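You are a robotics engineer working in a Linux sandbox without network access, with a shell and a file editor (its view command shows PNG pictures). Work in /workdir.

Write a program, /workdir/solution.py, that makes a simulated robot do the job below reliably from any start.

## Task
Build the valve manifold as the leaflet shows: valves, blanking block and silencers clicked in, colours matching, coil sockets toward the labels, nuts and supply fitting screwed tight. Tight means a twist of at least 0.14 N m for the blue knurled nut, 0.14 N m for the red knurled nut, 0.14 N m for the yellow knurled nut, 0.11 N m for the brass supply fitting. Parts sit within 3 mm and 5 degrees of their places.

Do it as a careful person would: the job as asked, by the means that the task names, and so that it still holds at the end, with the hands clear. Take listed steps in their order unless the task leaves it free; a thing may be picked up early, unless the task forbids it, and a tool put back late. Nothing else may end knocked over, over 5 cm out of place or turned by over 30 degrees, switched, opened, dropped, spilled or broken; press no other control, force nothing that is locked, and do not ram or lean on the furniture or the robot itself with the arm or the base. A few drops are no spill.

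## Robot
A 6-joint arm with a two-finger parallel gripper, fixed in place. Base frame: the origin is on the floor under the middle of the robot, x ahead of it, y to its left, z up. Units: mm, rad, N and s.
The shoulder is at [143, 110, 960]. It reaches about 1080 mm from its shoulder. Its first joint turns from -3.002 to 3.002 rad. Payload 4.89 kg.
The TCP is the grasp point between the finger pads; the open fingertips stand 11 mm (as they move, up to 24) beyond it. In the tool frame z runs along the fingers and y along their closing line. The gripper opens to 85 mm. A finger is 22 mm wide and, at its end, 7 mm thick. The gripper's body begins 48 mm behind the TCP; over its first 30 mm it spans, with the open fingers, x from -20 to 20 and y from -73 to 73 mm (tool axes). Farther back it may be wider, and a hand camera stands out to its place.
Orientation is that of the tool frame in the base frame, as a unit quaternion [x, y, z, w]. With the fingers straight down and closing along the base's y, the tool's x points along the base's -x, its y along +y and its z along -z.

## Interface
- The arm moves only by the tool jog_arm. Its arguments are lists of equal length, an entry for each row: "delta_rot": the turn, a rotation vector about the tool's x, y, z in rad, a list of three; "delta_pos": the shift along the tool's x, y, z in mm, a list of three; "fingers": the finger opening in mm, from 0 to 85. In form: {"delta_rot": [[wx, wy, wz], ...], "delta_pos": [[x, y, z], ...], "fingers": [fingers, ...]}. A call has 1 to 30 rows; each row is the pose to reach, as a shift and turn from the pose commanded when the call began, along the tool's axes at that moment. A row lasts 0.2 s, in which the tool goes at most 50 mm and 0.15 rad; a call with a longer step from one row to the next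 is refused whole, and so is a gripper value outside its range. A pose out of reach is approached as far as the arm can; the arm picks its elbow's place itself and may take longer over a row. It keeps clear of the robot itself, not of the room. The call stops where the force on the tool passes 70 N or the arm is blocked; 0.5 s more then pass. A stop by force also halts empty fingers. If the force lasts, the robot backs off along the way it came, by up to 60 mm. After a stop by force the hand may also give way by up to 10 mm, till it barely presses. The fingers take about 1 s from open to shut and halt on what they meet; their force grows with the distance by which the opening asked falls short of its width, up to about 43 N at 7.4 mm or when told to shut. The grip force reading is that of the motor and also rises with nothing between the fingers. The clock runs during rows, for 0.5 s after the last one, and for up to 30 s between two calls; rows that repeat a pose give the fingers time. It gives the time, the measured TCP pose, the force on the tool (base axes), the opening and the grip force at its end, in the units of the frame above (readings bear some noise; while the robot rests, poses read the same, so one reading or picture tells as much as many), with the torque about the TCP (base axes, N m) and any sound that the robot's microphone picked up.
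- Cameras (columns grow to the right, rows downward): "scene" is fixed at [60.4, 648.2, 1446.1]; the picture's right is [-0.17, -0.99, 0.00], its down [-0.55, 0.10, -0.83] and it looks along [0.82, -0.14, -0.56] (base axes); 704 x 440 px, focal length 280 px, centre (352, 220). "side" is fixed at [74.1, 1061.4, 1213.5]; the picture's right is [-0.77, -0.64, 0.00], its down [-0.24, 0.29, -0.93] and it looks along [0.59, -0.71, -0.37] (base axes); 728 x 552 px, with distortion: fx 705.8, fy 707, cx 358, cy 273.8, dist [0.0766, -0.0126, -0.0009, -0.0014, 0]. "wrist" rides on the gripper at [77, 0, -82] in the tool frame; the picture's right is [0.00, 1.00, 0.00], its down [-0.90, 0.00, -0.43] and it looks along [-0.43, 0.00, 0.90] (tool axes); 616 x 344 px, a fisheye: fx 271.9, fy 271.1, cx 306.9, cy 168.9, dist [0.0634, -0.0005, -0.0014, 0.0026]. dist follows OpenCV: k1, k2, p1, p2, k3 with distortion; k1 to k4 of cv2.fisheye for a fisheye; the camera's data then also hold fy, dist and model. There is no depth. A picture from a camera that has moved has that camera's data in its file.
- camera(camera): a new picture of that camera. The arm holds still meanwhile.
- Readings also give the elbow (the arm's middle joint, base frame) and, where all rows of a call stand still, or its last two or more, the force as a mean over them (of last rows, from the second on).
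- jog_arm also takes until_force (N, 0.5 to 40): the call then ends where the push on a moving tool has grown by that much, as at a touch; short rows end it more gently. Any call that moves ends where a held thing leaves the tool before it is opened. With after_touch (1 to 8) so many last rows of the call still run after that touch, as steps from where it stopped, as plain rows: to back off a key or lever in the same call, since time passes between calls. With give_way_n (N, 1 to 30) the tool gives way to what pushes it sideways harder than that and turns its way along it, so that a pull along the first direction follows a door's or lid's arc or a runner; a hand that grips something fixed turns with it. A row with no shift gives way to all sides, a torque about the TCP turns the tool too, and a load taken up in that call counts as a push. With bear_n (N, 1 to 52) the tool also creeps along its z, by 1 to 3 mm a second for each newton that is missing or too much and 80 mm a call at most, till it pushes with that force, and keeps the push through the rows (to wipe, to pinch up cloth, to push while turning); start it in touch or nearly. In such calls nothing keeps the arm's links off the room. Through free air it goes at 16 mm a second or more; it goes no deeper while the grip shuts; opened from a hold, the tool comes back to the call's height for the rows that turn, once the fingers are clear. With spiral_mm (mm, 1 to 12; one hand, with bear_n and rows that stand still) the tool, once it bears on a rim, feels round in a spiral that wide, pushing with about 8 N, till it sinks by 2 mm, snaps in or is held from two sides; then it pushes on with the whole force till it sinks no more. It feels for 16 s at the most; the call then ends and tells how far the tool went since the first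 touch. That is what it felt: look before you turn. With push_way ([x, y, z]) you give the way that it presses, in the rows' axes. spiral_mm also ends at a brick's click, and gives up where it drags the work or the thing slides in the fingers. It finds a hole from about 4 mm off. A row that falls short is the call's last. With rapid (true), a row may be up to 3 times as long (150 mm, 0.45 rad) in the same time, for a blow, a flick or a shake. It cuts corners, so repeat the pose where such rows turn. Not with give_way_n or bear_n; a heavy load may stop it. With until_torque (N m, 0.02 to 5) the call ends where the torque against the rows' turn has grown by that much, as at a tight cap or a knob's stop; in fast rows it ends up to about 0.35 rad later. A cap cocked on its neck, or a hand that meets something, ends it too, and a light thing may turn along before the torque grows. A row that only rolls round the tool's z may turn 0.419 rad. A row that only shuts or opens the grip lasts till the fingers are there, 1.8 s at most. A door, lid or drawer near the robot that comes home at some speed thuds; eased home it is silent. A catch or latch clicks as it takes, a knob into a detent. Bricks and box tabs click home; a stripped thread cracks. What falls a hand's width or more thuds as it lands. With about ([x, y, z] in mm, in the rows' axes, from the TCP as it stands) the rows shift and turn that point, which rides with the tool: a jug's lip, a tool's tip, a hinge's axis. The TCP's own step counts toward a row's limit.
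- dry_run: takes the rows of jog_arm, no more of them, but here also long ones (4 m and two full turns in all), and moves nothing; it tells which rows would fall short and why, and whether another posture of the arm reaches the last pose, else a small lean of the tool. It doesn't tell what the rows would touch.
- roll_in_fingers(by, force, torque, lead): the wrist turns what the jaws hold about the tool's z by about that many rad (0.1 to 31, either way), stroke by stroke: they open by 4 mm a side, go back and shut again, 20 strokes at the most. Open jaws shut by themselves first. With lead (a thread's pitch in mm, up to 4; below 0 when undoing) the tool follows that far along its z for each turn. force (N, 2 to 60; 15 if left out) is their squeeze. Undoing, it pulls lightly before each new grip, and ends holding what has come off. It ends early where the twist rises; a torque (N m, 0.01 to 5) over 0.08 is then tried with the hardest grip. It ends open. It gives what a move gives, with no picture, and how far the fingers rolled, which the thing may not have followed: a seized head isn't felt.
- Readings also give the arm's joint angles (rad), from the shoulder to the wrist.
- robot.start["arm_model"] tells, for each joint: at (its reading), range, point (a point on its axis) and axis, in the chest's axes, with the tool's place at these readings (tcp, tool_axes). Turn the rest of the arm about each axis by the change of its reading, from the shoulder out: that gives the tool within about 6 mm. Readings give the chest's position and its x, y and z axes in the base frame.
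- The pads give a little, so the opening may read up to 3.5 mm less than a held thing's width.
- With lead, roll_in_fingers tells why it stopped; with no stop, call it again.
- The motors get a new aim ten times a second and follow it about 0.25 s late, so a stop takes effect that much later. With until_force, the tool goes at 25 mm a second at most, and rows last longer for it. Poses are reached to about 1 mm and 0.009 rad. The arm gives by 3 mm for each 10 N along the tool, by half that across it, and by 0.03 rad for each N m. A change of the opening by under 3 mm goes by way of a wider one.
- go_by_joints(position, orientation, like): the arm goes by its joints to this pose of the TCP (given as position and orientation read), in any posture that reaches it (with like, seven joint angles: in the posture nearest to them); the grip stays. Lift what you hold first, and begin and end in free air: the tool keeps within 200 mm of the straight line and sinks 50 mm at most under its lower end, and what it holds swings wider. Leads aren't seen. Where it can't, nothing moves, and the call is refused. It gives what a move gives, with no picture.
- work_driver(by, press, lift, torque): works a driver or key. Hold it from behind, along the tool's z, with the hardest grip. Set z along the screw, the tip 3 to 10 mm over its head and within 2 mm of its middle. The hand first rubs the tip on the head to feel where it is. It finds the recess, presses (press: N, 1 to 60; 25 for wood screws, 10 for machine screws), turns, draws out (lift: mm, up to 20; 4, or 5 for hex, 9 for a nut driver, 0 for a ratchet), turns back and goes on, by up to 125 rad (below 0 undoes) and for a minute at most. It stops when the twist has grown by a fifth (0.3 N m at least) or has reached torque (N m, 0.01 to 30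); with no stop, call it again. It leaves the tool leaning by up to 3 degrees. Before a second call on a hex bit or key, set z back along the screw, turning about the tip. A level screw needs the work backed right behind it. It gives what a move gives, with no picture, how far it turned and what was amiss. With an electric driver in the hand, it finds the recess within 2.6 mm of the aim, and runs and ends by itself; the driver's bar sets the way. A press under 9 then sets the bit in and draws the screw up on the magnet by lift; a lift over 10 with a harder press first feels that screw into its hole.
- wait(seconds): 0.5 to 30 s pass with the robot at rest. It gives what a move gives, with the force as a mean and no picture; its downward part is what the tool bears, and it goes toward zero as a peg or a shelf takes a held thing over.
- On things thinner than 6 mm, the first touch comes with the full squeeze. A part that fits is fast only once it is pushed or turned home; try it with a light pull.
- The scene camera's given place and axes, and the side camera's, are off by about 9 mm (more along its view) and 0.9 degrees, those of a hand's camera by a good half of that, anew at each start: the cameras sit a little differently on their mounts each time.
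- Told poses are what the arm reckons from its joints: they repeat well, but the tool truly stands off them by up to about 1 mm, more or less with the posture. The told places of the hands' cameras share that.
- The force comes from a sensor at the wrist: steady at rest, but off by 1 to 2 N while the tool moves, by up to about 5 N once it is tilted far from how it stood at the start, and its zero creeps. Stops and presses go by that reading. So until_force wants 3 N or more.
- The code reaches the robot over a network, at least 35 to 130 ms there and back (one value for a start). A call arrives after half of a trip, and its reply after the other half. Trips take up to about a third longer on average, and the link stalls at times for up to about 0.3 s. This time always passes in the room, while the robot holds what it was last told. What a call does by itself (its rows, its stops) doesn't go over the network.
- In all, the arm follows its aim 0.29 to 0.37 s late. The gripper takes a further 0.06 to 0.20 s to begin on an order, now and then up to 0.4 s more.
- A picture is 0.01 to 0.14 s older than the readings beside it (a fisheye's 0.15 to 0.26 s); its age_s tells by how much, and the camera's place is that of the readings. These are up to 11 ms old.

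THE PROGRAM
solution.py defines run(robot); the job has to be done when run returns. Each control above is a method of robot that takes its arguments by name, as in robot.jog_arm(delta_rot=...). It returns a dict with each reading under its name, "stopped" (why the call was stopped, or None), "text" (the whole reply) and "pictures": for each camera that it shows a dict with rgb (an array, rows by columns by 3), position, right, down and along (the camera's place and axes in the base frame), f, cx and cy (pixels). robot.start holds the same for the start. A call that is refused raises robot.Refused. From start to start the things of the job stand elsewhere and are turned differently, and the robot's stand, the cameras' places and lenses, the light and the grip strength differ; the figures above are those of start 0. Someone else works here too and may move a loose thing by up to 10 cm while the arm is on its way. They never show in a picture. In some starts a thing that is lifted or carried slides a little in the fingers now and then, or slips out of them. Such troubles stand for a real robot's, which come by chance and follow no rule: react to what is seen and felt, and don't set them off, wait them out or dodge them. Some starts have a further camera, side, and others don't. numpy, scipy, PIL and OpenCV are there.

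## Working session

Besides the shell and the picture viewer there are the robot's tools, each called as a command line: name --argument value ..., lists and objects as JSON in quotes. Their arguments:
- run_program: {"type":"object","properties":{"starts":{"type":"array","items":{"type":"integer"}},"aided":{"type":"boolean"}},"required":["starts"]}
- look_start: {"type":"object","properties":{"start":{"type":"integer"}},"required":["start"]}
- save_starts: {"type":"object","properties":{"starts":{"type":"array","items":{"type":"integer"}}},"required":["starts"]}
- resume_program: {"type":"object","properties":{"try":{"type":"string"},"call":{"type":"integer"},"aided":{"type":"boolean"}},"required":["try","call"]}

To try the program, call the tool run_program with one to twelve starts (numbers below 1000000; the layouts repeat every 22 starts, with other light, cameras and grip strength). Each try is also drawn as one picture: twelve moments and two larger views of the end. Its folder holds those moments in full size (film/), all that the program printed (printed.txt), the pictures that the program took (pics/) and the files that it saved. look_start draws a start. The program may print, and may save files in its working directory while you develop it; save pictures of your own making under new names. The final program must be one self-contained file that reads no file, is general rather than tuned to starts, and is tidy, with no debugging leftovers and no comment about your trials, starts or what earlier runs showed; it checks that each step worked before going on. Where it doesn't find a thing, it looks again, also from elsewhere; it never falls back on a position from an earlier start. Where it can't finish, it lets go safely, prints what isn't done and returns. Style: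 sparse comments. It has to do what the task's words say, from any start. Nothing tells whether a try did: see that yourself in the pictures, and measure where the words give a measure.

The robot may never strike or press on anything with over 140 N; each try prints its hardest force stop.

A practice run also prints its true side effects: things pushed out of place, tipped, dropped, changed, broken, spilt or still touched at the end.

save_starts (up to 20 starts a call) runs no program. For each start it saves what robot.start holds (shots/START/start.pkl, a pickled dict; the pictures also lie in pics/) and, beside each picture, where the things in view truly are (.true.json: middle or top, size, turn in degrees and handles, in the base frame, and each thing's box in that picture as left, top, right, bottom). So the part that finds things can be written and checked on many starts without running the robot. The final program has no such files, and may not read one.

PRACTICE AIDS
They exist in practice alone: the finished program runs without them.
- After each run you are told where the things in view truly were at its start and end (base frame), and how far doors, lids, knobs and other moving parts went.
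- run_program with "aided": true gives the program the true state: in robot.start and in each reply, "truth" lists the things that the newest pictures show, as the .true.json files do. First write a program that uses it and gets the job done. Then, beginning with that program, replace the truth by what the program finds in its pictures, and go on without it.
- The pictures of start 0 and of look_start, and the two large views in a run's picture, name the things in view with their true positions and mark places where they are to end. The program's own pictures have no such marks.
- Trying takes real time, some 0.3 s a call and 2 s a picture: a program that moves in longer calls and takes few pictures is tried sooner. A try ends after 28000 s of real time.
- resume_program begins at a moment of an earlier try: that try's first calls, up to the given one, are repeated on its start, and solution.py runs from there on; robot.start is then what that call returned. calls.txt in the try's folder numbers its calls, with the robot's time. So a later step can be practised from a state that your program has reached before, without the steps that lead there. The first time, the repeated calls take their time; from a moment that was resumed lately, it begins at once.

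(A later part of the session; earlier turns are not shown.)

```bash
cd /workdir && cat src/c_view.py src/d_see.py
```

```text
# ---------------------------------------------------------------- pictures

class View:
    """A picture with its camera. mount corrects the told camera pose."""

    def __init__(self, picture, mount=np.zeros(6), hand=None, opening=85.0):
        self.rgb = np.asarray(picture['rgb'])
        self.size = np.array(self.rgb.shape[1::-1])
        self.focal = np.array([picture['f'], picture.get('fy', picture['f'])])
        self.centre = np.array([picture['cx'], picture['cy']])
        self.fisheye = picture.get('model') == 'fisheye'
        k = picture.get('dist', np.zeros(5))
        self.bulge = np.r_[k[3], k[2], k[1], k[0], 1] if self.fisheye else np.r_[k[1], k[0], 1]
        axes = np.array([picture['right'], picture['down'], picture['along']]).T
        self.told = frame(picture['position'], Rotation.from_matrix(axes).as_rotvec())
        self.hand, self.opening = hand, opening
        self.smooth = cv2.GaussianBlur(self.rgb.astype(np.float32), (0, 0), 0.7)
        self.colours = self._balanced()
        self.likeliest = None
        self.remount(mount)

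    def _balanced(self):
        """Log red / green, log blue / green and log brightness, against the bench's green mat."""
        r, g, b = np.log(self.smooth + 8).transpose(2, 0, 1)
        colours = np.dstack([r - g, b - g, (r + g + b) / 3])
        mat = (g - (r + b) / 2 > 0.08) & (abs(r - b) < 0.2)
        return colours - (np.median(colours[mat], 0) if mat.sum() > 2000 else np.float32([-0.15, -0.12, 4.7]))

    def remount(self, mount):
        self.pose = self.told @ frame(mount[:3], mount[3:])
        self.eye = self.pose[:3, 3]
        self._clear = None

    def project(self, points):
        q = (points - self.eye) @ self.pose[:3, :3]
        r = np.hypot(q[..., 0], q[..., 1]) + 1e-9
        t = np.arctan2(r, q[..., 2]) if self.fisheye else r / np.maximum(q[..., 2], 1e-3)
        return q[..., :2] * (t * np.polyval(self.bulge, t * t) / r)[..., None] * self.focal + self.centre

    def rays(self, pixels):
        m = (pixels - self.centre) / self.focal
        t = r = norm(m) + 1e-9
        for _ in range(6):
            t = r / np.polyval(self.bulge, t * t)
        t = t if self.fisheye else np.arctan(t)
        return np.concatenate([m * (np.sin(t) / r)[..., None], np.cos(t)[..., None]], -1) @ self.pose[:3, :3].T

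    def on_level(self, pixels, z):
        rays = self.rays(pixels)
        return self.eye + rays * ((z - self.eye[2]) / np.minimum(rays[..., 2], -1e-3))[..., None]

    @property
    def pixels(self):
        return np.dstack(np.meshgrid(np.arange(self.size[0]), np.arange(self.size[1]))).astype(float)

    @property
    def clear(self):
        """Where the picture is not taken up by the hand or by the lens's rim."""
        if self._clear is None:
            pixels = self.pixels
            self._clear = (norm(pixels - self.centre) < 1.17 * self.focal[0]) | (not self.fisheye)
            if self.hand is not None:
                to_tool = inverse(self.hand)
                lower = slice(self.size[1] // 2, None)
                rays = self.rays(pixels[lower]) @ to_tool[:3, :3].T
                self._clear[lower] &= hand_outline(self.opening).cast(carry(to_tool, self.eye), rays)[1] < 0
            self._clear[[0, 1, -2, -1]] = self._clear[:, [0, 1, -2, -1]] = False
        return self._clear

    def read(self, image, pixels):
        """The nearest values; outside the picture, those of its border."""
        at = np.clip(np.rint(pixels), 0, self.size - 1).astype(int)
        return image[at[..., 1], at[..., 0]]


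def edges(view, shape, T, reach, others=()):
    """Matches a model's edge points with the picture's edges, within reach pixels across them.

    Gives the points, their normals in the picture, the matched pixels and the edges' strength.
    """
    points, tangents = shape.outline(carry(inverse(T), view.eye))
    world = carry(T, points)
    pixels = view.project(world)
    along = view.project(carry(T, points + 0.2 * tangents)) - pixels
    seen = view.read(view.clear, pixels) & (norm(along) > 0.02)
    for other in others:
        back = inverse(other.pose)
        seen &= ~other.shape.hides(carry(back, world + unit(view.eye - world)), carry(back, view.eye))
    points, pixels, normals = points[seen], pixels[seen], unit(along[seen])[:, ::-1] * [-1, 1]
    if not len(points):
        return points, normals, pixels, np.zeros(0)
    steps = np.arange(-reach - 1, reach + 1.01, 0.5)
    at = (pixels[:, None] + steps[:, None] * normals[:, None]).astype(np.float32)
    profile = np.sqrt(cv2.remap(view.smooth, at[..., 0], at[..., 1], cv2.INTER_LINEAR,
                                borderMode=cv2.BORDER_REPLICATE))
    slope, steps = norm(profile[:, 2:] - profile[:, :-2]), steps[1:-1]
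    inner = slope[:, 1:-1]
    merit = np.where((inner >= slope[:, :-2]) & (inner > slope[:, 2:]), inner, 0)
    best = (merit * np.exp(-(steps[1:-1] / reach) ** 2)).argmax(1)
    row = np.arange(len(best))
    before, peak, after = (slope[row, best + k] for k in range(3))
    found = steps[best + 1] + np.clip(0.25 * (before - after) / (before - 2 * peak + after - 1e-9), -0.5, 0.5)
    return points, normals, pixels + found[:, None] * normals, merit[row, best]


def find_stripes(view):
    """Poses of the manifold from its row of blue, red and yellow stripes, the likeliest first."""
    hue, saturation, value = cv2.split(cv2.cvtColor(view.rgb, cv2.COLOR_RGB2HSV))
    vivid = (saturation > 75) & (value > 45) & view.clear
    patches = []
    for mask in ((hue > 98) & (hue < 120), (hue > 165) | (hue < 7), (hue > 15) & (hue < 34)):
        count, labels = cv2.connectedComponents((mask & vivid).astype(np.uint8))
        found = []
        for k in np.flatnonzero(np.bincount(labels.ravel())[1:] >= 8) + 1:
            points = view.on_level(np.argwhere(labels == k)[:, ::-1].astype(float), TABLE + DECK)[:, :2]
            (x, y), sides, _ = cv2.minAreaRect(points.astype(np.float32))
            if 35 < max(sides) < 100 and 8 < min(sides) < 50:
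                found.append((np.array([x, y]), abs(max(sides) - 62) + abs(min(sides) - 23)))
        patches.append(found)
    options = []
    for (blue, a), (red, b), (yellow, c) in itertools.product(*patches):
        flaw = abs(norm(yellow - blue) - 96) + 2 * norm((blue + yellow) / 2 - red)
        if flaw < 30:
            x = unit(yellow - blue)
            T = frame([*((blue + red + yellow) / 3 - STATION[RED] * x), TABLE], UP * np.arctan2(x[1], x[0]))
            options.append((flaw + (a + b + c) / 3, T))
    return sorted(options, key=lambda option: option[0])


def find_manifold(views):
    """The manifold's rough pose on which most views agree, or None."""
    options = sorted((option for view in views for option in find_stripes(view)), key=lambda option: option[0])
    poses = [T for _, T in options]
    return max(poses, key=lambda T: sum(norm(T[:3, 3] - other[:3, 3]) < 60 for other in poses), default=None)


def calibrate(views, T):
    """Fits the hand camera's mount and the manifold's pose to views from several sides."""
    spread = np.array([8, 8, 8, 0.015, 0.015, 0.015])

    def pose(x):
        return T @ frame([x[6], x[7], 0], UP * x[8])

    def solve(x, matches, scale):
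        def misfit(x):
            errors = [x[:6] / spread]
            for view, (points, normals, pixels) in matches:
                view.remount(x[:6])
                errors.append(((view.project(carry(pose(x), points)) - pixels) * normals).sum(1))
            return np.concatenate(errors)
        result = least_squares(misfit, x, loss='soft_l1' if scale > 2 else 'cauchy', f_scale=scale,
                               x_scale=np.r_[spread, 8, 8, 0.02])
        return result.x, misfit(result.x)[6:]

    marks = np.array([(STATION[paint], y, DECK) for paint in (BLUE, YELLOW) for y in (-30, 30)] * 2)
    matches = []
    for view in views:
        for _, seen in find_stripes(view)[:1]:
            if norm(seen[:3, 3] - T[:3, 3]) < 40:
                matches.append((view, (marks, np.repeat(np.eye(2), 4, 0), view.project(carry(seen, marks)))))
    if len(matches) < 2:
        raise Failed('the manifold was seen too seldom')
    x, errors = solve(np.zeros(9), matches, 3)
    for reach in (6, 4, 3, 2, 2):
        matches = []
        for view in views:
            view.remount(x[:6])
            points, normals, pixels, strength = edges(view, MANIFOLD_TOP, pose(x), reach)
            good = (strength > 0.4) & (norm(carry(pose(x), points) - view.eye) < 420)
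            matches.append((view, (points[good], normals[good], pixels[good])))
        x, errors = solve(x, matches, reach / 4)
    if len(errors) < 400 or np.median(abs(errors)) > 0.6:
        raise Failed('the manifold does not fit its pictures')
    return x[:6], pose(x)


# ---------------------------------------------------------------- finding things

# For each paint: its brightnesses, its two hues at these, and the spread of either hue.
PALETTE = {
    GREEN: ((-0.5, 0.2), (-0.01, 0.03), (0.0, 0.01), 0.025, 0.025),
    RED: ((-0.95, -0.4, 0.0, 0.25), (0.5, 0.93, 0.93, 0.55), (0.28, 0.16, 0.12, 0.1), 0.17, 0.05),
    YELLOW: ((-0.65, -0.1, 0.25, 0.65), (0.17, 0.31, 0.3, 0.15), (-0.22, -0.64, -0.62, -0.3), 0.05, 0.13),
    BLUE: ((-0.9, -0.3, 0.1, 0.35), (-0.2, -0.28, -0.26, -0.12), (0.39, 0.49, 0.49, 0.35), 0.1, 0.055),
    CYAN: ((-0.55, -0.05, 0.3), (-0.23, -0.27, -0.13), (0.26, 0.26, 0.24), 0.07, 0.04),
    BRONZE: ((-0.65, -0.25, 0.15), (0.27, 0.37, 0.38), (-0.06, -0.15, -0.21), 0.045, 0.055),
    BRASS: ((-0.75, -0.45, -0.2, 0.35), (0.03, 0.07, 0.16, 0.17), (0.0, -0.01, -0.04, -0.04), 0.05, 0.05),
    BLACK: ((-1.1, -0.5), (0.04, 0.1), (0.29, 0.17), 0.04, 0.055),
    GREY: ((-0.5, 0.2), (0.08, 0.12), (0.15, 0.11), 0.025, 0.03),
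    WHITE: ((-0.15, 0.25, 0.75), (0.1, 0.13, 0.15), (0.06, 0.07, 0.09), 0.03, 0.035),
    CREAM: ((0.0, 0.5), (0.16, 0.19), (-0.02, -0.02), 0.025, 0.025),
    METAL: ((-0.75, -0.1, 0.6), (0.08, 0.13, 0.14), (0.15, 0.11, 0.09), 0.04, 0.045),
    SLATE: ((-0.65, -0.1), (0.08, 0.13), (0.19, 0.13), 0.025, 0.03),
    PAPER: ((0.0, 0.8), (0.15, 0.15), (0.06, 0.08), 0.03, 0.035),
}
SURE = 3.0
FREE = np.eye(6)
FLAT = FREE[[0, 1, 5]]


def likelihood(colours, paint):
    levels, reds, blues, red_spread, blue_spread = PALETTE[paint]
    red, blue, level = np.moveaxis(colours, -1, 0)
    off = (((red - np.interp(level, levels, reds)) / red_spread) ** 2
           + ((blue - np.interp(level, levels, blues)) / blue_spread) ** 2
           + ((level - np.clip(level, levels[0], levels[-1])) / 0.08) ** 2)
    scale = red_spread * blue_spread * (levels[-1] - levels[0] + 0.2)
    return np.maximum(-3.5 * np.log1p(off / 4) - np.log(scale), 0)


class Thing:
    """Something on the bench. rests are the ways it can lie, its usual one first."""

    def __init__(self, name, shape, paints=(), rests=(np.eye(4),), pose=None):
        self.name, self.shape, self.paints, self.rests, self.pose = name, shape, paints, rests, pose

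    @property
    def middle(self):
        return carry(self.pose, self.shape.middle)

    def distance(self, points):
        return self.shape.distance(carry(inverse(self.pose), points))

    def cast(self, origin, rays):
        back = inverse(self.pose)
        return self.shape.cast(carry(back, origin), rays @ back[:3, :3].T)


class Part(Thing):
    """A piece of the kit.

    seat is its place in the manifold's frame. It first meets its guide entry mm above that,
    and can be pushed on to thread mm above it. clicks tells whether it snaps in.
    """

    def __init__(self, name, shape, paints, seat, entry, thread=0.0, clicks=False):
        rests = [np.eye(4), turned(x=90)]
        if not shape.round:
            rests += [turned(x=-90), turned(y=90), turned(y=-90)]
        if len(shape.bodies) > 1 or not shape.round:
            rests.append(turned(x=180))
        super().__init__(name, shape, paints, rests)
        self.seat, self.entry, self.thread, self.clicks = frame(seat), entry, thread, clicks
        self.topples = shape.round and len(shape.bodies) > 1
        self.carried = self.placed = self.done = False


def posed(shape, turn, middle):
    return shifted(turn, middle - carry(turn, shape.middle))


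def height(shape, turn):
    """How high the shape's middle is when it lies in this turn."""
    return ((shape.middle - shape.edge) @ turn[2, :3]).max()


def level(others, points):
    """The height of what lies under the points."""
    above = points * [1, 1, 0] + UP * 2000
    depths = [other.cast(above, -UP)[0] for other in others]
    return np.maximum(2000 - np.min(depths, 0), TABLE)


def evidence(view, pixels, paints, others, distance):
    """For a grid of pixels: how much likelier each paint is than what is known to be behind."""
    rays = view.rays(pixels)
    depth, backdrop = np.full(rays.shape[:2], np.inf), np.full(rays.shape[:2], MIXED)
    for other in others:
        to = other.middle - view.eye
        near = rays @ to > np.sqrt(max(to @ to - other.shape.radius ** 2, 0)) - 1e9 * (norm(to) < other.shape.radius)
        if near.any():
            t, paint = other.cast(view.eye, rays[near])
            backdrop[near] = np.where(t < depth[near], np.where(paint == PAPER, MIXED, paint), backdrop[near])
            depth[near] = np.minimum(t, depth[near])
    colours = view.read(view.colours, pixels)
    if view.likeliest is None:
        view.likeliest = np.max([likelihood(view.colours, paint) for paint in PALETTE], 0)
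    likeliest = view.read(view.likeliest, pixels)
    known = np.maximum(likeliest - SURE, 0)
    for paint in np.unique(backdrop):
        there = cv2.dilate((backdrop == paint).astype(np.uint8), np.ones((3, 3))) > 0
        likely = likeliest[there] if paint == MIXED else likelihood(colours[there], paint)
        if paint == SLATE:
            # Grey and black parts differ from this tray by their brightness alone.
            relief = colours[there, 2] - np.median(colours[backdrop == paint, 2])
            likely = likely - (relief / np.where(relief > 0, 0.17, 0.22)) ** 2
        known[there] = np.maximum(known[there], likely)
    seen = view.read(view.clear, pixels) & (depth > distance)
    # Brass mirrors what is around it, so no colour speaks much against it.
    votes = [np.clip(likelihood(colours, paint) - known, -0.4 if paint == BRASS else -SURE, SURE) for paint in paints]
    return np.array(votes) * seen, seen


def sights(views, point, count):
    """The nearest views that show a point."""
    showing = [view for view in views if view.read(view.clear, view.project(point))]
    return sorted(showing, key=lambda view: norm(view.eye - point))[:count]


def scores(thing, views, others, middle, turns, offsets, cells):
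    """How well a thing's colours fit the views, by turn and offset: scores and qualities (up to 1)."""
    shape = thing.shape
    turns = np.array(turns)
    total, area, weights = (np.zeros((len(turns), len(offsets))) for _ in range(3))
    for view in views:
        distance, centre = norm(middle - view.eye), view.project(middle)
        step = 2.4 * shape.radius * view.focal[0] / distance / cells
        shifts = np.rint((view.project(middle + offsets) - centre) / step).astype(int)
        pad = min(abs(shifts).max(), 2 * cells)
        shifts = np.clip(shifts, -pad, pad) + pad
        ticks = (np.arange(cells + 2 * pad) - pad - (cells - 1) / 2) * step
        pixels = centre + np.dstack(np.meshgrid(ticks, ticks))
        votes, seen = evidence(view, pixels, shape.paints, others, distance - 0.3 * shape.radius)
        stray = np.maximum(votes[[shape.paints.index(paint) for paint in thing.paints]].max(0), 0)
        rays = view.rays(pixels[pad:pad + cells, pad:pad + cells]).reshape(-1, 3)
        origins = (view.eye - middle) @ turns[:, :3, :3] + shape.middle
        paints = shape.cast(origins[:, None], rays @ turns[:, :3, :3])[1].reshape(-1, cells, cells)
        inside = paints >= 0
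        around = binary_dilation(inside, np.ones((1, 3, 3)), cells // 16) & ~inside

        def summed(masks, maps):
            windows = sliding_window_view(maps, (cells, cells), (-2, -1))[:, shifts[:, 1], shifts[:, 0]]
            return np.tensordot(np.float32(masks), np.float32(windows), ((0, 2, 3), (0, 2, 3)))

        weight = (100 / distance / cells) ** 2
        total += weight * summed([paints == paint for paint in shape.paints] + [around], np.r_[votes, [-stray / 2]])
        area += weight * summed([inside], seen[None])
        weights += weight * inside.sum((1, 2))[:, None]
    return total, total / (SURE * np.maximum(area, weights / 2) + 1e-9)


def match(thing, views, others, middle, turns, offsets, cells):
    """The best of these turns and offsets for a thing: its score, its quality and its pose."""
    total, quality = scores(thing, views, others, middle, turns, offsets, cells)
    i, k = np.unravel_index(total.argmax(), total.shape)
    return total[i, k], quality[i, k], posed(thing.shape, turns[i], middle + offsets[k])


def colour_match(thing, T, views, others):
    return match(thing, views, others, carry(T, thing.shape.middle), [turn_of(T)], np.zeros((1, 3)), 48)[:2]


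def lattice(reach, count, upward=0):
    ticks = np.linspace(-reach, reach, count)
    return np.array(list(itertools.product(ticks, ticks, ticks if upward else [0])))


def heat(paints, views, others, points):
    """How well the paints show at the points of a level grid."""
    votes, sightings = 0, 0
    for view in views:
        distance = norm(points - view.eye)
        found, seen = evidence(view, view.project(points), paints, others, distance - 25)
        votes = votes + np.maximum(found.max(0), -1) / distance ** 2
        sightings = sightings + seen / distance ** 2
    return votes / (sightings + 1e-5)


def candidates(thing, views, others, points, count):
    """The grid points over which the thing's paint shows best."""
    size = thing.shape.radius / norm(points[0, 1] - points[0, 0])
    heights = (8, 20, 32) if isinstance(thing, Part) else (thing.shape.high[2],)
    votes = np.max([cv2.GaussianBlur(heat(thing.paints, views, others, points + UP * z), (0, 0), size / 4)
                    for z in heights], 0)
    peaks = (votes > -0.5) & (votes == cv2.dilate(votes, np.ones((2 * int(size / 2 + 1) + 1,) * 2)))
    return points[peaks][np.argsort(-votes[peaks])[:count]]


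def find_leaflet(views, others, bench):
    """The leaflet's pose, from the line along which it stands on the bench."""
    xs, ys = np.meshgrid(np.arange(-570, 571, 6), np.arange(-250, 441, 6))
    points = carry(bench, np.dstack([xs, ys, 0 * xs]))
    votes = heat([PAPER], views, others, points)
    across = np.dstack(np.meshgrid(*[np.arange(-42, 43) * 6.0] * 2, [0]))
    options = []
    for yaw in range(-40, 41, 2):
        u, v, _ = np.moveaxis(across @ turned(z=yaw)[:3, :3], -1, 0)
        sheet = (abs(u) < 210) & (v > 0) & (v < 30)
        fits = cv2.filter2D(votes, -1, 2.0 * sheet - ((abs(u) < 240) & (abs(v) < 30)), borderType=cv2.BORDER_CONSTANT)
        options.append((fits.max() / sheet.sum(), yaw, points.reshape(-1, 3)[fits.argmax()]))
    score, yaw, foot = max(options, key=lambda option: option[0])
    if score < 0.5:
        return None
    T = shifted(bench @ turned(z=yaw) @ turned(x=-LEAFLET_LEAN), foot - bench[:3, 3])
    return fit(LEAFLET, T, views, others, FLAT, (8, 5, 3))[0]


def search(thing, views, others, near, rest):
    """The score and the pose of a thing that lies near a point in the given way."""
    shape = thing.shape
    spins = not shape.round or abs(rest[2, 2]) < 0.9
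    turns = [turned(z=a) @ rest for a in (range(0, 360, 15) if spins else [0])]
    for reach, cells, swing in ((0.7, 20, 8), (0.3, 32, 4), (0.08, 48, 0)):
        near = near * [1, 1, 0] + UP * (level(others, near + lattice(4, 3)).min() + height(shape, rest))
        score, quality, T = match(thing, views, others, near, turns, lattice(reach * shape.radius, 9), cells)
        if quality < 0:
            break
        near = carry(T, shape.middle)
        swings = [a * swing + flip for a in (0, -1, 1, -2, 2) for flip in (0, 180)] if spins and swing else [0]
        turns = [turned(z=a) @ turn_of(T) for a in swings]
    return score, T


def fit(shape, T, views, others, moves, reaches):
    """Moves a pose onto the pictures' edges, by the given twists about the shape's middle.

    Gives the pose and the share of its outline that has an edge under it.
    """
    middle, start = carry(T, shape.middle), turn_of(T)
    give = np.r_[3, 3, 3, 0.1, 0.1, 0.1]

    def pose(x):
        twist = x @ moves * give
        return posed(shape, frame(turn=twist[3:]) @ start, middle + twist[:3])

    def misfit(x):
        T = pose(x)
        return np.concatenate([((view.project(carry(T, points)) - pixels) * normals).sum(1) * weight
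                               for view, points, normals, pixels, weight in matches] + [0.3 * x])

    x = np.zeros(len(moves))
    for reach in reaches:
        found = [(view, *edges(view, shape, pose(x), reach, others)) for view in views]
        matches = [(*match, np.minimum(strength / 0.8, 1)) for *match, strength in found]
        x = least_squares(misfit, x, loss='cauchy', f_scale=max(reach / 4, 0.5), max_nfev=8).x
    weights = np.concatenate([match[-1] for match in matches])
    errors = misfit(x)[:len(weights)] / (weights + 1e-6)
    return pose(x), (weights / (1 + errors ** 2 / 0.5)).sum() / max(len(weights), 10)


def judge(thing, T, views, others, moves=FLAT):
    """Fits a pose to the edges. Gives its rank among poses, its merit (up to 1) and the pose."""
    if moves is FLAT and thing.shape.round and abs(T[2, 2]) > 0.99:
        moves = FLAT[:2]
    T, share = fit(thing.shape, T, views, others, moves, (6, 4, 2) if thing.shape.radius > 60 else (4, 3, 2))
    score, quality = colour_match(thing, T, views, others)
    sunk = min(other.distance(carry(T, thing.shape.edge)).min() for other in others) < -5
    odds = (1.1 if T[2, 2] > 0.8 else 1) * (0.6 if sunk else 1)
    return max(score, 0) * share * odds, np.sqrt(max(quality, 0)) * share, T


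def is_uneven(shape, T, others):
    return np.ptp([level(others, carry(T, shape.edge) + side) for side in lattice(4, 2)]) > 1


def is_balanced(shape, T):
    """Whether a shape would stay as it is on level ground."""
    points = carry(T, shape.edge)
    foot = cv2.convexHull(np.float32(points[points[:, 2] < points[:, 2].min() + 2, :2]))
    return cv2.pointPolygonTest(foot, tuple(carry(T, shape.middle)[:2]), True) > -2


def leaning(thing, T, views, others):
    """The best pose near T for a thing that may be tilted, or else flat on one of the levels."""
    shape = thing.shape
    for swing in (16, 16, 8, 4):
        turns = [turned(*a) @ turn_of(T) for a in lattice(swing, 3, True)]
        T = match(thing, views, others, carry(T, shape.middle), turns, lattice(swing / 4 + 1, 5, True), 40)[2]
    rank, merit, T = judge(thing, T, views, others, FREE)
    middle, options = carry(T, shape.middle), []
    if shape.round:
        T = T @ frame(turn=UP * np.arctan2(-T[2, 0], T[2, 1]))
    for rest in thing.rests:
        down = T[:3, :3] @ rest[2, :3]
        if angle(down, UP) < 9:
            turn = frame(turn=unit(np.cross(down, UP)) * np.radians(angle(down, UP))) @ turn_of(T)
            for z in np.unique(level(others, carry(T, shape.edge)).round()) + height(shape, turn):
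                if abs(z - middle[2]) < 2.5:
                    options.append(judge(thing, posed(shape, turn, [*middle[:2], z]), views, others))
    possible = is_uneven(shape, T, others) or (not options and is_balanced(shape, T))
    return max(options + [(0.85 * rank * possible, merit, T)], key=lambda option: option[0])


def tumbled(part, T, views, others):
    """The best pose for a part found at T, of that one and of any other way in which it could be turned."""
    shape, middle = part.shape, carry(T, part.shape.middle)
    turns = np.array([turned(z=137.5 * k) @ turned(y=np.degrees(np.arccos(z))) @ turned(z=spin)
                      for k, z in enumerate(np.linspace(-1, 1, 60)) for spin in range(0, 1 if shape.round else 360, 30)])
    offsets = lattice(0.3 * shape.radius, 7, True)
    total = scores(part, views, others, middle, turns, offsets, 24)[0]
    options = [judge(part, T, views, others)]
    for _ in range(4):
        i, k = np.unravel_index(total.argmax(), total.shape)
        options.append(leaning(part, posed(shape, turns[i], middle + offsets[k]), views, others))
        apart = angle(turns[:, :3, :3].swapaxes(1, 2), turns[i, :3, :3].T)
        total[apart[:, 2 * shape.round:].max(1) < 45] = -np.inf
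    return max(options, key=lambda option: option[0])


def find(thing, views, others, points):
    """The merit and the pose of a thing's likeliest place over a grid of points."""
    shape, best = thing.shape, (0, None)
    for near in candidates(thing, views, others, points, 4):
        near_views = sights(views, near, 5)
        if not near_views or best[0] > 0.45:
            continue
        found = [search(thing, near_views, others, near, rest) for rest in thing.rests]
        top = max(score for score, _ in found)
        options = [judge(thing, T, near_views, others) for score, T in found if score > 0.7 * top > 0]
        if isinstance(thing, Part) and len(near_views) > 1 and any(is_uneven(shape, T, others) for *_, T in options):
            options += [leaning(thing, T, near_views, others) for _, merit, T in options if merit > 0.1]
        _, merit, T = max(options, key=lambda option: option[0], default=(0, 0, None))
        if merit > best[0]:
            best = merit, T
    return best


def on_guide(part, views, others, seat):
    """How far above its seat the pictures show a part on its guide, or None if it is not there."""
    best, moves = (0, None), FREE[:3] if len(views) > 1 else FREE[2:3]
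    for up in np.arange(0, part.entry + 1, 3):
        T, share = fit(part.shape, shifted(seat, up * UP), views, others, moves, (3, 2))
        off = T[:3, 3] - seat[:3, 3]
        if share > 0.33 and norm(off[:2]) < 2 and off[2] > -2.5:
            quality = colour_match(part, T, views, others)[1]
            rank = share * (1 + quality) * (1 if up else 1.2)
            if quality > (-0.1 if part.clicks else 0.15) and rank > best[0]:
                best = rank, off[2], share, quality
    print('   guide', part.name, len(views), np.array(best[1:] if best[0] else []))
    return best[1]
```

```bash
cd /workdir && cat src/e_plan.py
```

```text
# ---------------------------------------------------------------- the kit and how to hold it

SPINS = np.array([turned(z=a) for a in range(0, 360, 15)])


def kit():
    """The parts in the leaflet's order."""
    colours = {'blue': BLUE, 'red': RED, 'yellow': YELLOW}
    parts = [Part('supply fitting', FITTING, [CYAN, BRASS], (*SUPPLY, DECK - 8), 8, thread=5)]
    parts += [Part(f'{name} valve', valve(paint), [paint], (STATION[paint], 0, DECK), 6, clicks=True)
              for name, paint in colours.items()]
    parts += [Part('blanking block', BLANK, [GREY, WHITE], (STATION[GREY], 0, DECK), 6, clicks=True)]
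    parts += [Part(f'{name} silencer', SILENCER, [BRONZE], (*hole, DECK - 12), 12, clicks=True)
              for name, hole in zip(('rear', 'front'), EXHAUSTS)]
    parts += [Part(f'coil for the {name} valve', COIL, [BLACK], (STATION[paint], STEM_Y, DECK + 26), 38)
              for name, paint in colours.items()]
    parts += [Part(f'{name} nut', nut(paint), [paint], (STATION[paint], STEM_Y, DECK + 54), 10, thread=7)
              for name, paint in colours.items()]
    return parts


@functools.lru_cache(maxsize=None)
def grasps(shape):
    """The ways to hold a shape, by its main body or a long stem: tool poses in its frame, widths, costs."""
    main = shape.bodies[0]
    ways = (1, 2) if main[0] and len(shape.bodies) == 1 else (1,) if main[0] else (0, 1, 2)
    holds = [(main, k, 0) for k in ways] + [(body, 1, 4) for body in shape.bodies[1:] if body[2][2] > 12]
    poses, widths, costs = [], [], []
    for (is_round, centre, half, _), k, penalty in holds:
        axes = (turned(z=90), np.eye(4), turned(x=90))[k]
        middle, width = centre.copy(), 2 * half[k]
        if k < 2 and not is_round:
            middle[k], width = (shape.high + shape.low)[k] / 2, (shape.high - shape.low)[k]
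        patch = half * ([0, 0, 1] if is_round and k == 1 else 1 - np.eye(3)[k])
        contact = middle + lattice(1, 13, True) * patch
        fingers, tip = hand_balls(width + 1.5), fingertip(width)
        for pitch, aside, depth in itertools.product(range(0, 360, 15), (0, -6, 6, -12, 12, -20, 20),
                                                     (7, 5, 3, 1, -2, -5, -8)):
            G = axes @ turned(y=pitch) @ frame([aside, 0, depth - tip])
            x, _, z = carry(inverse(G), contact - middle).T
            padded = (abs(x) < 10) & (z < tip - 2)
            if (padded.mean() < 0.06 or np.hypot(np.ptp(x[padded]), np.ptp(z[padded])) < 5
                    or (shape.distance(carry(G, fingers[:, :3]) + middle) - fingers[:, 3]).min() < 0):
                continue
            hold = min(np.ptp(z[padded]), 14) + min(np.ptp(x[padded]), 14)
            cost = (28 - hold) / 12 + abs(aside) / (4 if is_round else 20) + width / 50 + abs(depth - 5) / 20
            spins = SPINS @ G if is_round and k == 1 else [G, G @ turned(z=180)]
            poses += [shifted(spin, middle) for spin in spins]
            widths += [width] * len(spins)
            costs += [cost + penalty] * len(spins)
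    return np.array(poses), np.array(widths), np.array(costs)


def is_loose(thing):
    return isinstance(thing, Part) and not thing.placed


def tilt(poses):
    return angle(poses[..., :3, 2], -UP)


def lowest(poses, balls):
    return (poses[..., 2, :3] @ balls[:, :3].T - balls[:, 3]).min(-1) + poses[..., 2, 3]


def cheapest(costs, extra, limit=np.inf):
    """The index with the least sum of cost and extra(indices), which is slow and never negative."""
    order = np.argsort(costs, kind='stable')
    best = None
    for start in range(0, len(order), 48):
        batch = order[start:start + 48]
        if costs[batch[0]] >= limit:
            break
        totals = costs[batch] + extra(batch)
        if totals.min() < limit:
            best, limit = batch[totals.argmin()], totals.min()
    return best


Plan = collections.namedtuple('Plan', 'grasp width opening target blockers')


class Scene:
    """What is known of the bench, and moves that keep clear of it."""

    def __init__(self, kinematics):
        self.kinematics = kinematics
        self.bench = None
        self.fixtures = []
        self.parts = kit()

    def things(self, but=None):
        return [thing for thing in self.fixtures + self.parts if thing.pose is not None and thing is not but]

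    def ground(self, step, centre=None, reach=np.inf):
        """A grid on the part of the bench where things may lie."""
        x, y = (0, 0) if centre is None else carry(inverse(self.bench), centre)[:2]
        xs, ys = np.arange(-565, 566, step), np.arange(-260, 331, step)
        xs, ys = np.meshgrid(xs[abs(xs - np.clip(x, -500, 500)) < reach], ys[abs(ys - np.clip(y, -200, 270)) < reach])
        return carry(self.bench, np.dstack([xs, ys, 0 * xs]))

    def gaps(self, poses, balls, things):
        """For each thing and tool pose, the room left between them; none if out of reach."""
        ease, _, links = self.kinematics.check(poses)
        centres = np.concatenate([carry(poses, balls[:, :3]), links], 1)
        radii = np.broadcast_to(np.r_[balls[:, 3], np.full(links.shape[1], 55)], centres.shape[:2])
        gaps = []
        for thing in things + [Thing('room', KEEP_OUT, pose=self.bench)]:
            shape, local = thing.shape, carry(inverse(thing.pose), centres)
            gap = norm(local - np.clip(local, shape.low, shape.high)) - radii
            near = gap < 15
            gap[near] = shape.distance(local[near]) - radii[near]
            gaps.append(gap.min(1))
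        gaps[-1][ease < 0] = -99
        return np.array(gaps)

    def crowding(self, poses, openings, things, least=1.7):
        """For each thing and pose, the cost of the hand's coming in there. Loose parts could give way."""
        gaps = np.full((len(things) + 1, len(poses)), np.inf)
        for opening, back in openings:
            for value in np.unique(opening):
                some = np.broadcast_to(opening, len(poses)) == value
                gaps[:, some] = np.minimum(gaps[:, some], self.gaps(poses[some] @ frame(-back * UP),
                                                                    hand_balls(value), things))
        barred = [20 if is_loose(thing) else np.inf for thing in things] + [np.inf]
        return np.where(gaps < least, np.array(barred)[:, None], 1.5 * np.maximum(1 - gaps / 8, 0) ** 2)

    def awkward(self, poses):
        ease, roll, _ = self.kinematics.check(poses)
        return np.where(ease > 0.02, tilt(poses) / 25 + abs(roll) / 5 + 4 * np.maximum(0.25 - ease, 0), np.inf)

    def pick(self, part, extra, then=None, limit=np.inf):
        """The best grasp of a part as it lies. extra and then(indices) add the costs of what follows."""
        poses, widths, costs = grasps(part.shape)
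        tools, things = part.pose @ poses, self.things(part)
        costs = costs + extra + self.awkward(tools) + np.where(tilt(tools) < 62, 0, np.inf)
        spare = np.repeat([14, 9, 6], len(poses))

        def crowding(batch):
            i, opening = batch % len(poses), widths[batch % len(poses)] + spare[batch]
            cost = self.crowding(tools[i], [(widths[i], 0), (opening, 0), (opening, 15), (opening, 35)], things)
            return cost + (then(i) if then else 0)

        best = cheapest(np.tile(costs, 3) + (14 - spare) ** 2 / 30, lambda batch: crowding(batch).sum(0), limit)
        if best is None:
            return None, None
        blockers = [thing for thing, cost in zip(things, crowding(np.array([best]))) if cost[0] >= 20]
        i = best % len(poses)
        return i, Plan(poses[i], widths[i], widths[i] + spare[best], None, blockers)

    def plan_fitting(self, part):
        """A grasp with which a part can go straight to its seat, if there is one."""
        shape, things, seat = part.shape, self.things(part), self.bench @ part.seat
        if part.pose[2, 2] < 0.9999 and not (shape.round and abs(part.pose[2, 2]) < 0.01):
            return None
        poses, widths, _ = grasps(shape)
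        square = (tilt(poses) < 1) & (norm(poses[:, :2, 3]) < (0.1 if shape.round else 99))
        slanted = shape.round & (abs(tilt(poses) - 38) < 24)
        body = carry(seat, shape.edge)
        covered = [20.0 * (is_loose(thing) and thing.distance(body).min() < 4)
                   for thing in things] + [0]
        known = {}

        def seated(i):
            key = widths[i], *inverse(poses[i])[:3, 2 * shape.round:].round(2).ravel()
            if key not in known:
                tools = seat @ (SPINS if shape.round else SPINS[:1]) @ poses[i]
                costs = self.crowding(shifted(tools, UP * part.thread * slanted[i]),
                                      [(widths[i], 0), (widths[i] + 10, 0), (widths[i] + 10, 20)], things)
                costs[-1] += self.awkward(tools)
                best = costs.sum(0).argmin()
                known[key] = costs[:, best] + covered, tools[best]
            return known[key]

        usable = (square | slanted) & (widths > 14) & (widths < 30)
        i, plan = self.pick(part, np.where(usable, 0, np.inf), lambda batch: np.array([seated(i)[0] for i in batch]).T)
        return plan and plan._replace(target=seated(i)[1] @ inverse(plan.grasp))

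    def plan_move(self, part):
        """A grasp and a free spot that leave the part standing, or else nearer to that."""
        poses, widths, _ = grasps(part.shape)
        lying = part.pose[2, :3]
        rests = [rest for rest in part.rests if rest[2, :3] @ lying > 0.7 or rest[2, 2] > lying[2]]
        if part.topples and lying[2] < 0.9:
            rests = [rest for rest in part.rests[1:] if rest[2, 2] > -0.5 or lying[2] < -0.9]
        for limit in (19, np.inf):
            for rest in sorted(rests, key=lambda rest: (-round(rest[2, 2]), -rest[2, :3] @ lying)):
                rest = posed(part.shape, rest, UP * height(part.shape, rest))
                tools = rest @ poses
                aloft = np.zeros(len(poses))
                for width in np.unique(widths):
                    aloft[widths == width] = np.maximum(2 - lowest(tools[widths == width], hand_balls(width)), 0)
                gentle = (aloft < (0.1 if part.topples else 6)) & (tilt(tools) < 58)
                i, plan = self.pick(part, tilt(tools) / 25 + np.where(gentle, aloft, np.inf), limit=limit)
                target = plan and self.spot(part, shifted(rest, UP * aloft[i]), plan)
                if target is not None:
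                    return plan._replace(target=target)
        raise Failed(f'no way to take hold of the {part.name}')

    def overhead(self, point, hand):
        """An upright tool pose at a point, turned from hand's heading only if the arm needs that."""
        heading = turned(z=np.degrees(np.arctan2(-hand[0, 1], hand[1, 1])))
        tools = shifted(heading @ SPINS @ HAND_DOWN, point)
        return tools[np.argmin(self.awkward(tools) + 2 * (np.arange(len(tools)) > 0))]

    def spot(self, part, rest, plan):
        """A pose on free, even ground to which the hand can bring a part."""
        things, points = self.things(part), self.ground(10)
        levels = level(things, points)
        even = (cv2.dilate(levels, np.ones((3, 3))) + cv2.dilate(-levels, np.ones((3, 3))) < 0.5) & (levels < TABLE + 5)
        even[:3] = even[-1] = even[:, :6] = even[:, -6:] = False
        room = 10 * cv2.distanceTransform(even.astype(np.uint8), cv2.DIST_L2, 5) + 5 - part.shape.radius
        out = norm(points[..., :2] - self.kinematics.base[:2])
        costs = (np.maximum(55 - room, 0) / 10 + norm(points - part.middle) / 300
                 + norm(points - self.bench[:3, 3]) / 300 + np.maximum(out - 750, 0) / 30)
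        usable = (room > 12) & (np.indices(room.shape) % 2 == 0).all(0)
        points[..., 2] = levels
        turns = np.array([turned(z=a) @ rest for a in range(0, 360, 30)])
        targets = np.concatenate([shifted(turns, point) for point in points[usable]] or [np.zeros((0, 4, 4))])
        tools = targets @ plan.grasp
        openings = [(plan.width, 0), (plan.width + 14, 0), (plan.width + 14, 30)]
        # For the next grasp a lying part should point to the robot, a standing one face as in its seat.
        outward = unit((targets[:, :3, 3] - self.kinematics.base) * [1, 1, 0])
        averted = (2 + 2 * (targets[:, :3, 2] * outward).sum(1)
                   + 2 * np.maximum(-targets[:, :3, 0] @ self.bench[:3, 0], 0) * rest[2, 2] ** 2)
        best = cheapest(np.repeat(costs[usable], len(turns)) + self.awkward(tools) + averted,
                        lambda batch: 3 * self.crowding(tools[batch], openings, things).sum(0), 50)
        return None if best is None else targets[best]

    def raised(self, T, z):
        """The pose brought up to a height, and drawn in as far as the arm needs."""
        T = shifted(T, UP * max(z - T[2, 3], 0))
        inward = unit((self.kinematics.base - T[:3, 3]) * [1, 1, 0])
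        options = shifted(np.tile(T, (30, 1, 1)), np.outer(np.arange(30) * 8, inward))
        return options[np.argmax(self.kinematics.check(options)[0] > 0.015)]

    def route(self, A, B, balls, new_balls, held):
        """The corners of a clear way between two poses: up, across (maybe by the front) and down.

        A held part is kept low, so that it would not fall far.
        """
        things, both = self.things(held), np.vstack([balls, new_balls])

        def upright(low, high, balls):
            gaps = self.gaps(np.array([low] + line(low, high, 10)), balls, things)
            return (gaps > np.minimum(gaps[:, :1] - 1, 8)).all()

        floor = TABLE + (30 if held else 80) + max(T[2, 3] - lowest(T, both) for T in (A, B))
        floor = max(floor, min(A[2, 3], B[2, 3]))
        front = shifted(self.bench @ turned(z=90) @ HAND_DOWN, self.bench[:3, 1] * -130)
        rises = itertools.combinations_with_replacement((0, 20, 45, 80, 130, 200, 280), 2)
        ways = [(first, last, detour) for first, last in rises for detour in (0, 200) if held or first == last]
        for first, last, detour in sorted(ways, key=sum):
            corners = [self.raised(T, floor + first) for T in ([A, front] if detour else [A])]
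            corners.append(self.raised(B, floor + last))
            across = np.concatenate([self.kinematics.arc(a, b, 15) for a, b in zip(corners, corners[1:])])
            if (self.gaps(across, both, things).min() > 10
                    and upright(A, corners[0], balls) and upright(B, corners[-1], new_balls)):
                return corners
        raise Failed('no clear way for the hand')

    def viewpoint(self, point, earlier, but):
        """A hand pose that shows a point from near by, and from another side than the earlier views."""
        sides = np.array(list(itertools.product(range(0, 360, 20), (15, 30, 45), (170, 200, 240, 300, 370))))
        poses = np.array([turned(z=heading) @ HAND_DOWN for heading in sides[:, 0]])
        slant = np.radians(sides[:, 1])
        rays = -poses[:, :3, 0] * np.sin(slant)[:, None] - UP * np.cos(slant)[:, None]
        eyes = point - rays * sides[:, 2:]
        poses = shifted(poses, eyes - poses[:, :3, :3] @ CAMERA_AT)
        costs = sides[:, 2] / 100 + abs(sides[:, 1] - 30) / 40 + self.awkward(poses)
        costs += np.where(lowest(poses, hand_balls(85)) > TABLE + 76, 0, np.inf)
        for view in earlier:
            costs += np.maximum(42 - angle(rays, point - view.eye), 0) / 10
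        around = point + lattice(7, 2, True)
        for thing in self.things(but):
            back = inverse(thing.pose)
            costs += 3 * thing.shape.hides(carry(back, around) + 0 * eyes[:, None], carry(back, eyes)[:, None]).mean(1)
        best = cheapest(costs, lambda batch: np.where(
            self.gaps(poses[batch], hand_balls(85), self.things()).min(0) > 14, 0, np.inf))
        if best is None:
            raise Failed('no place to look from')
        return poses[best]
```

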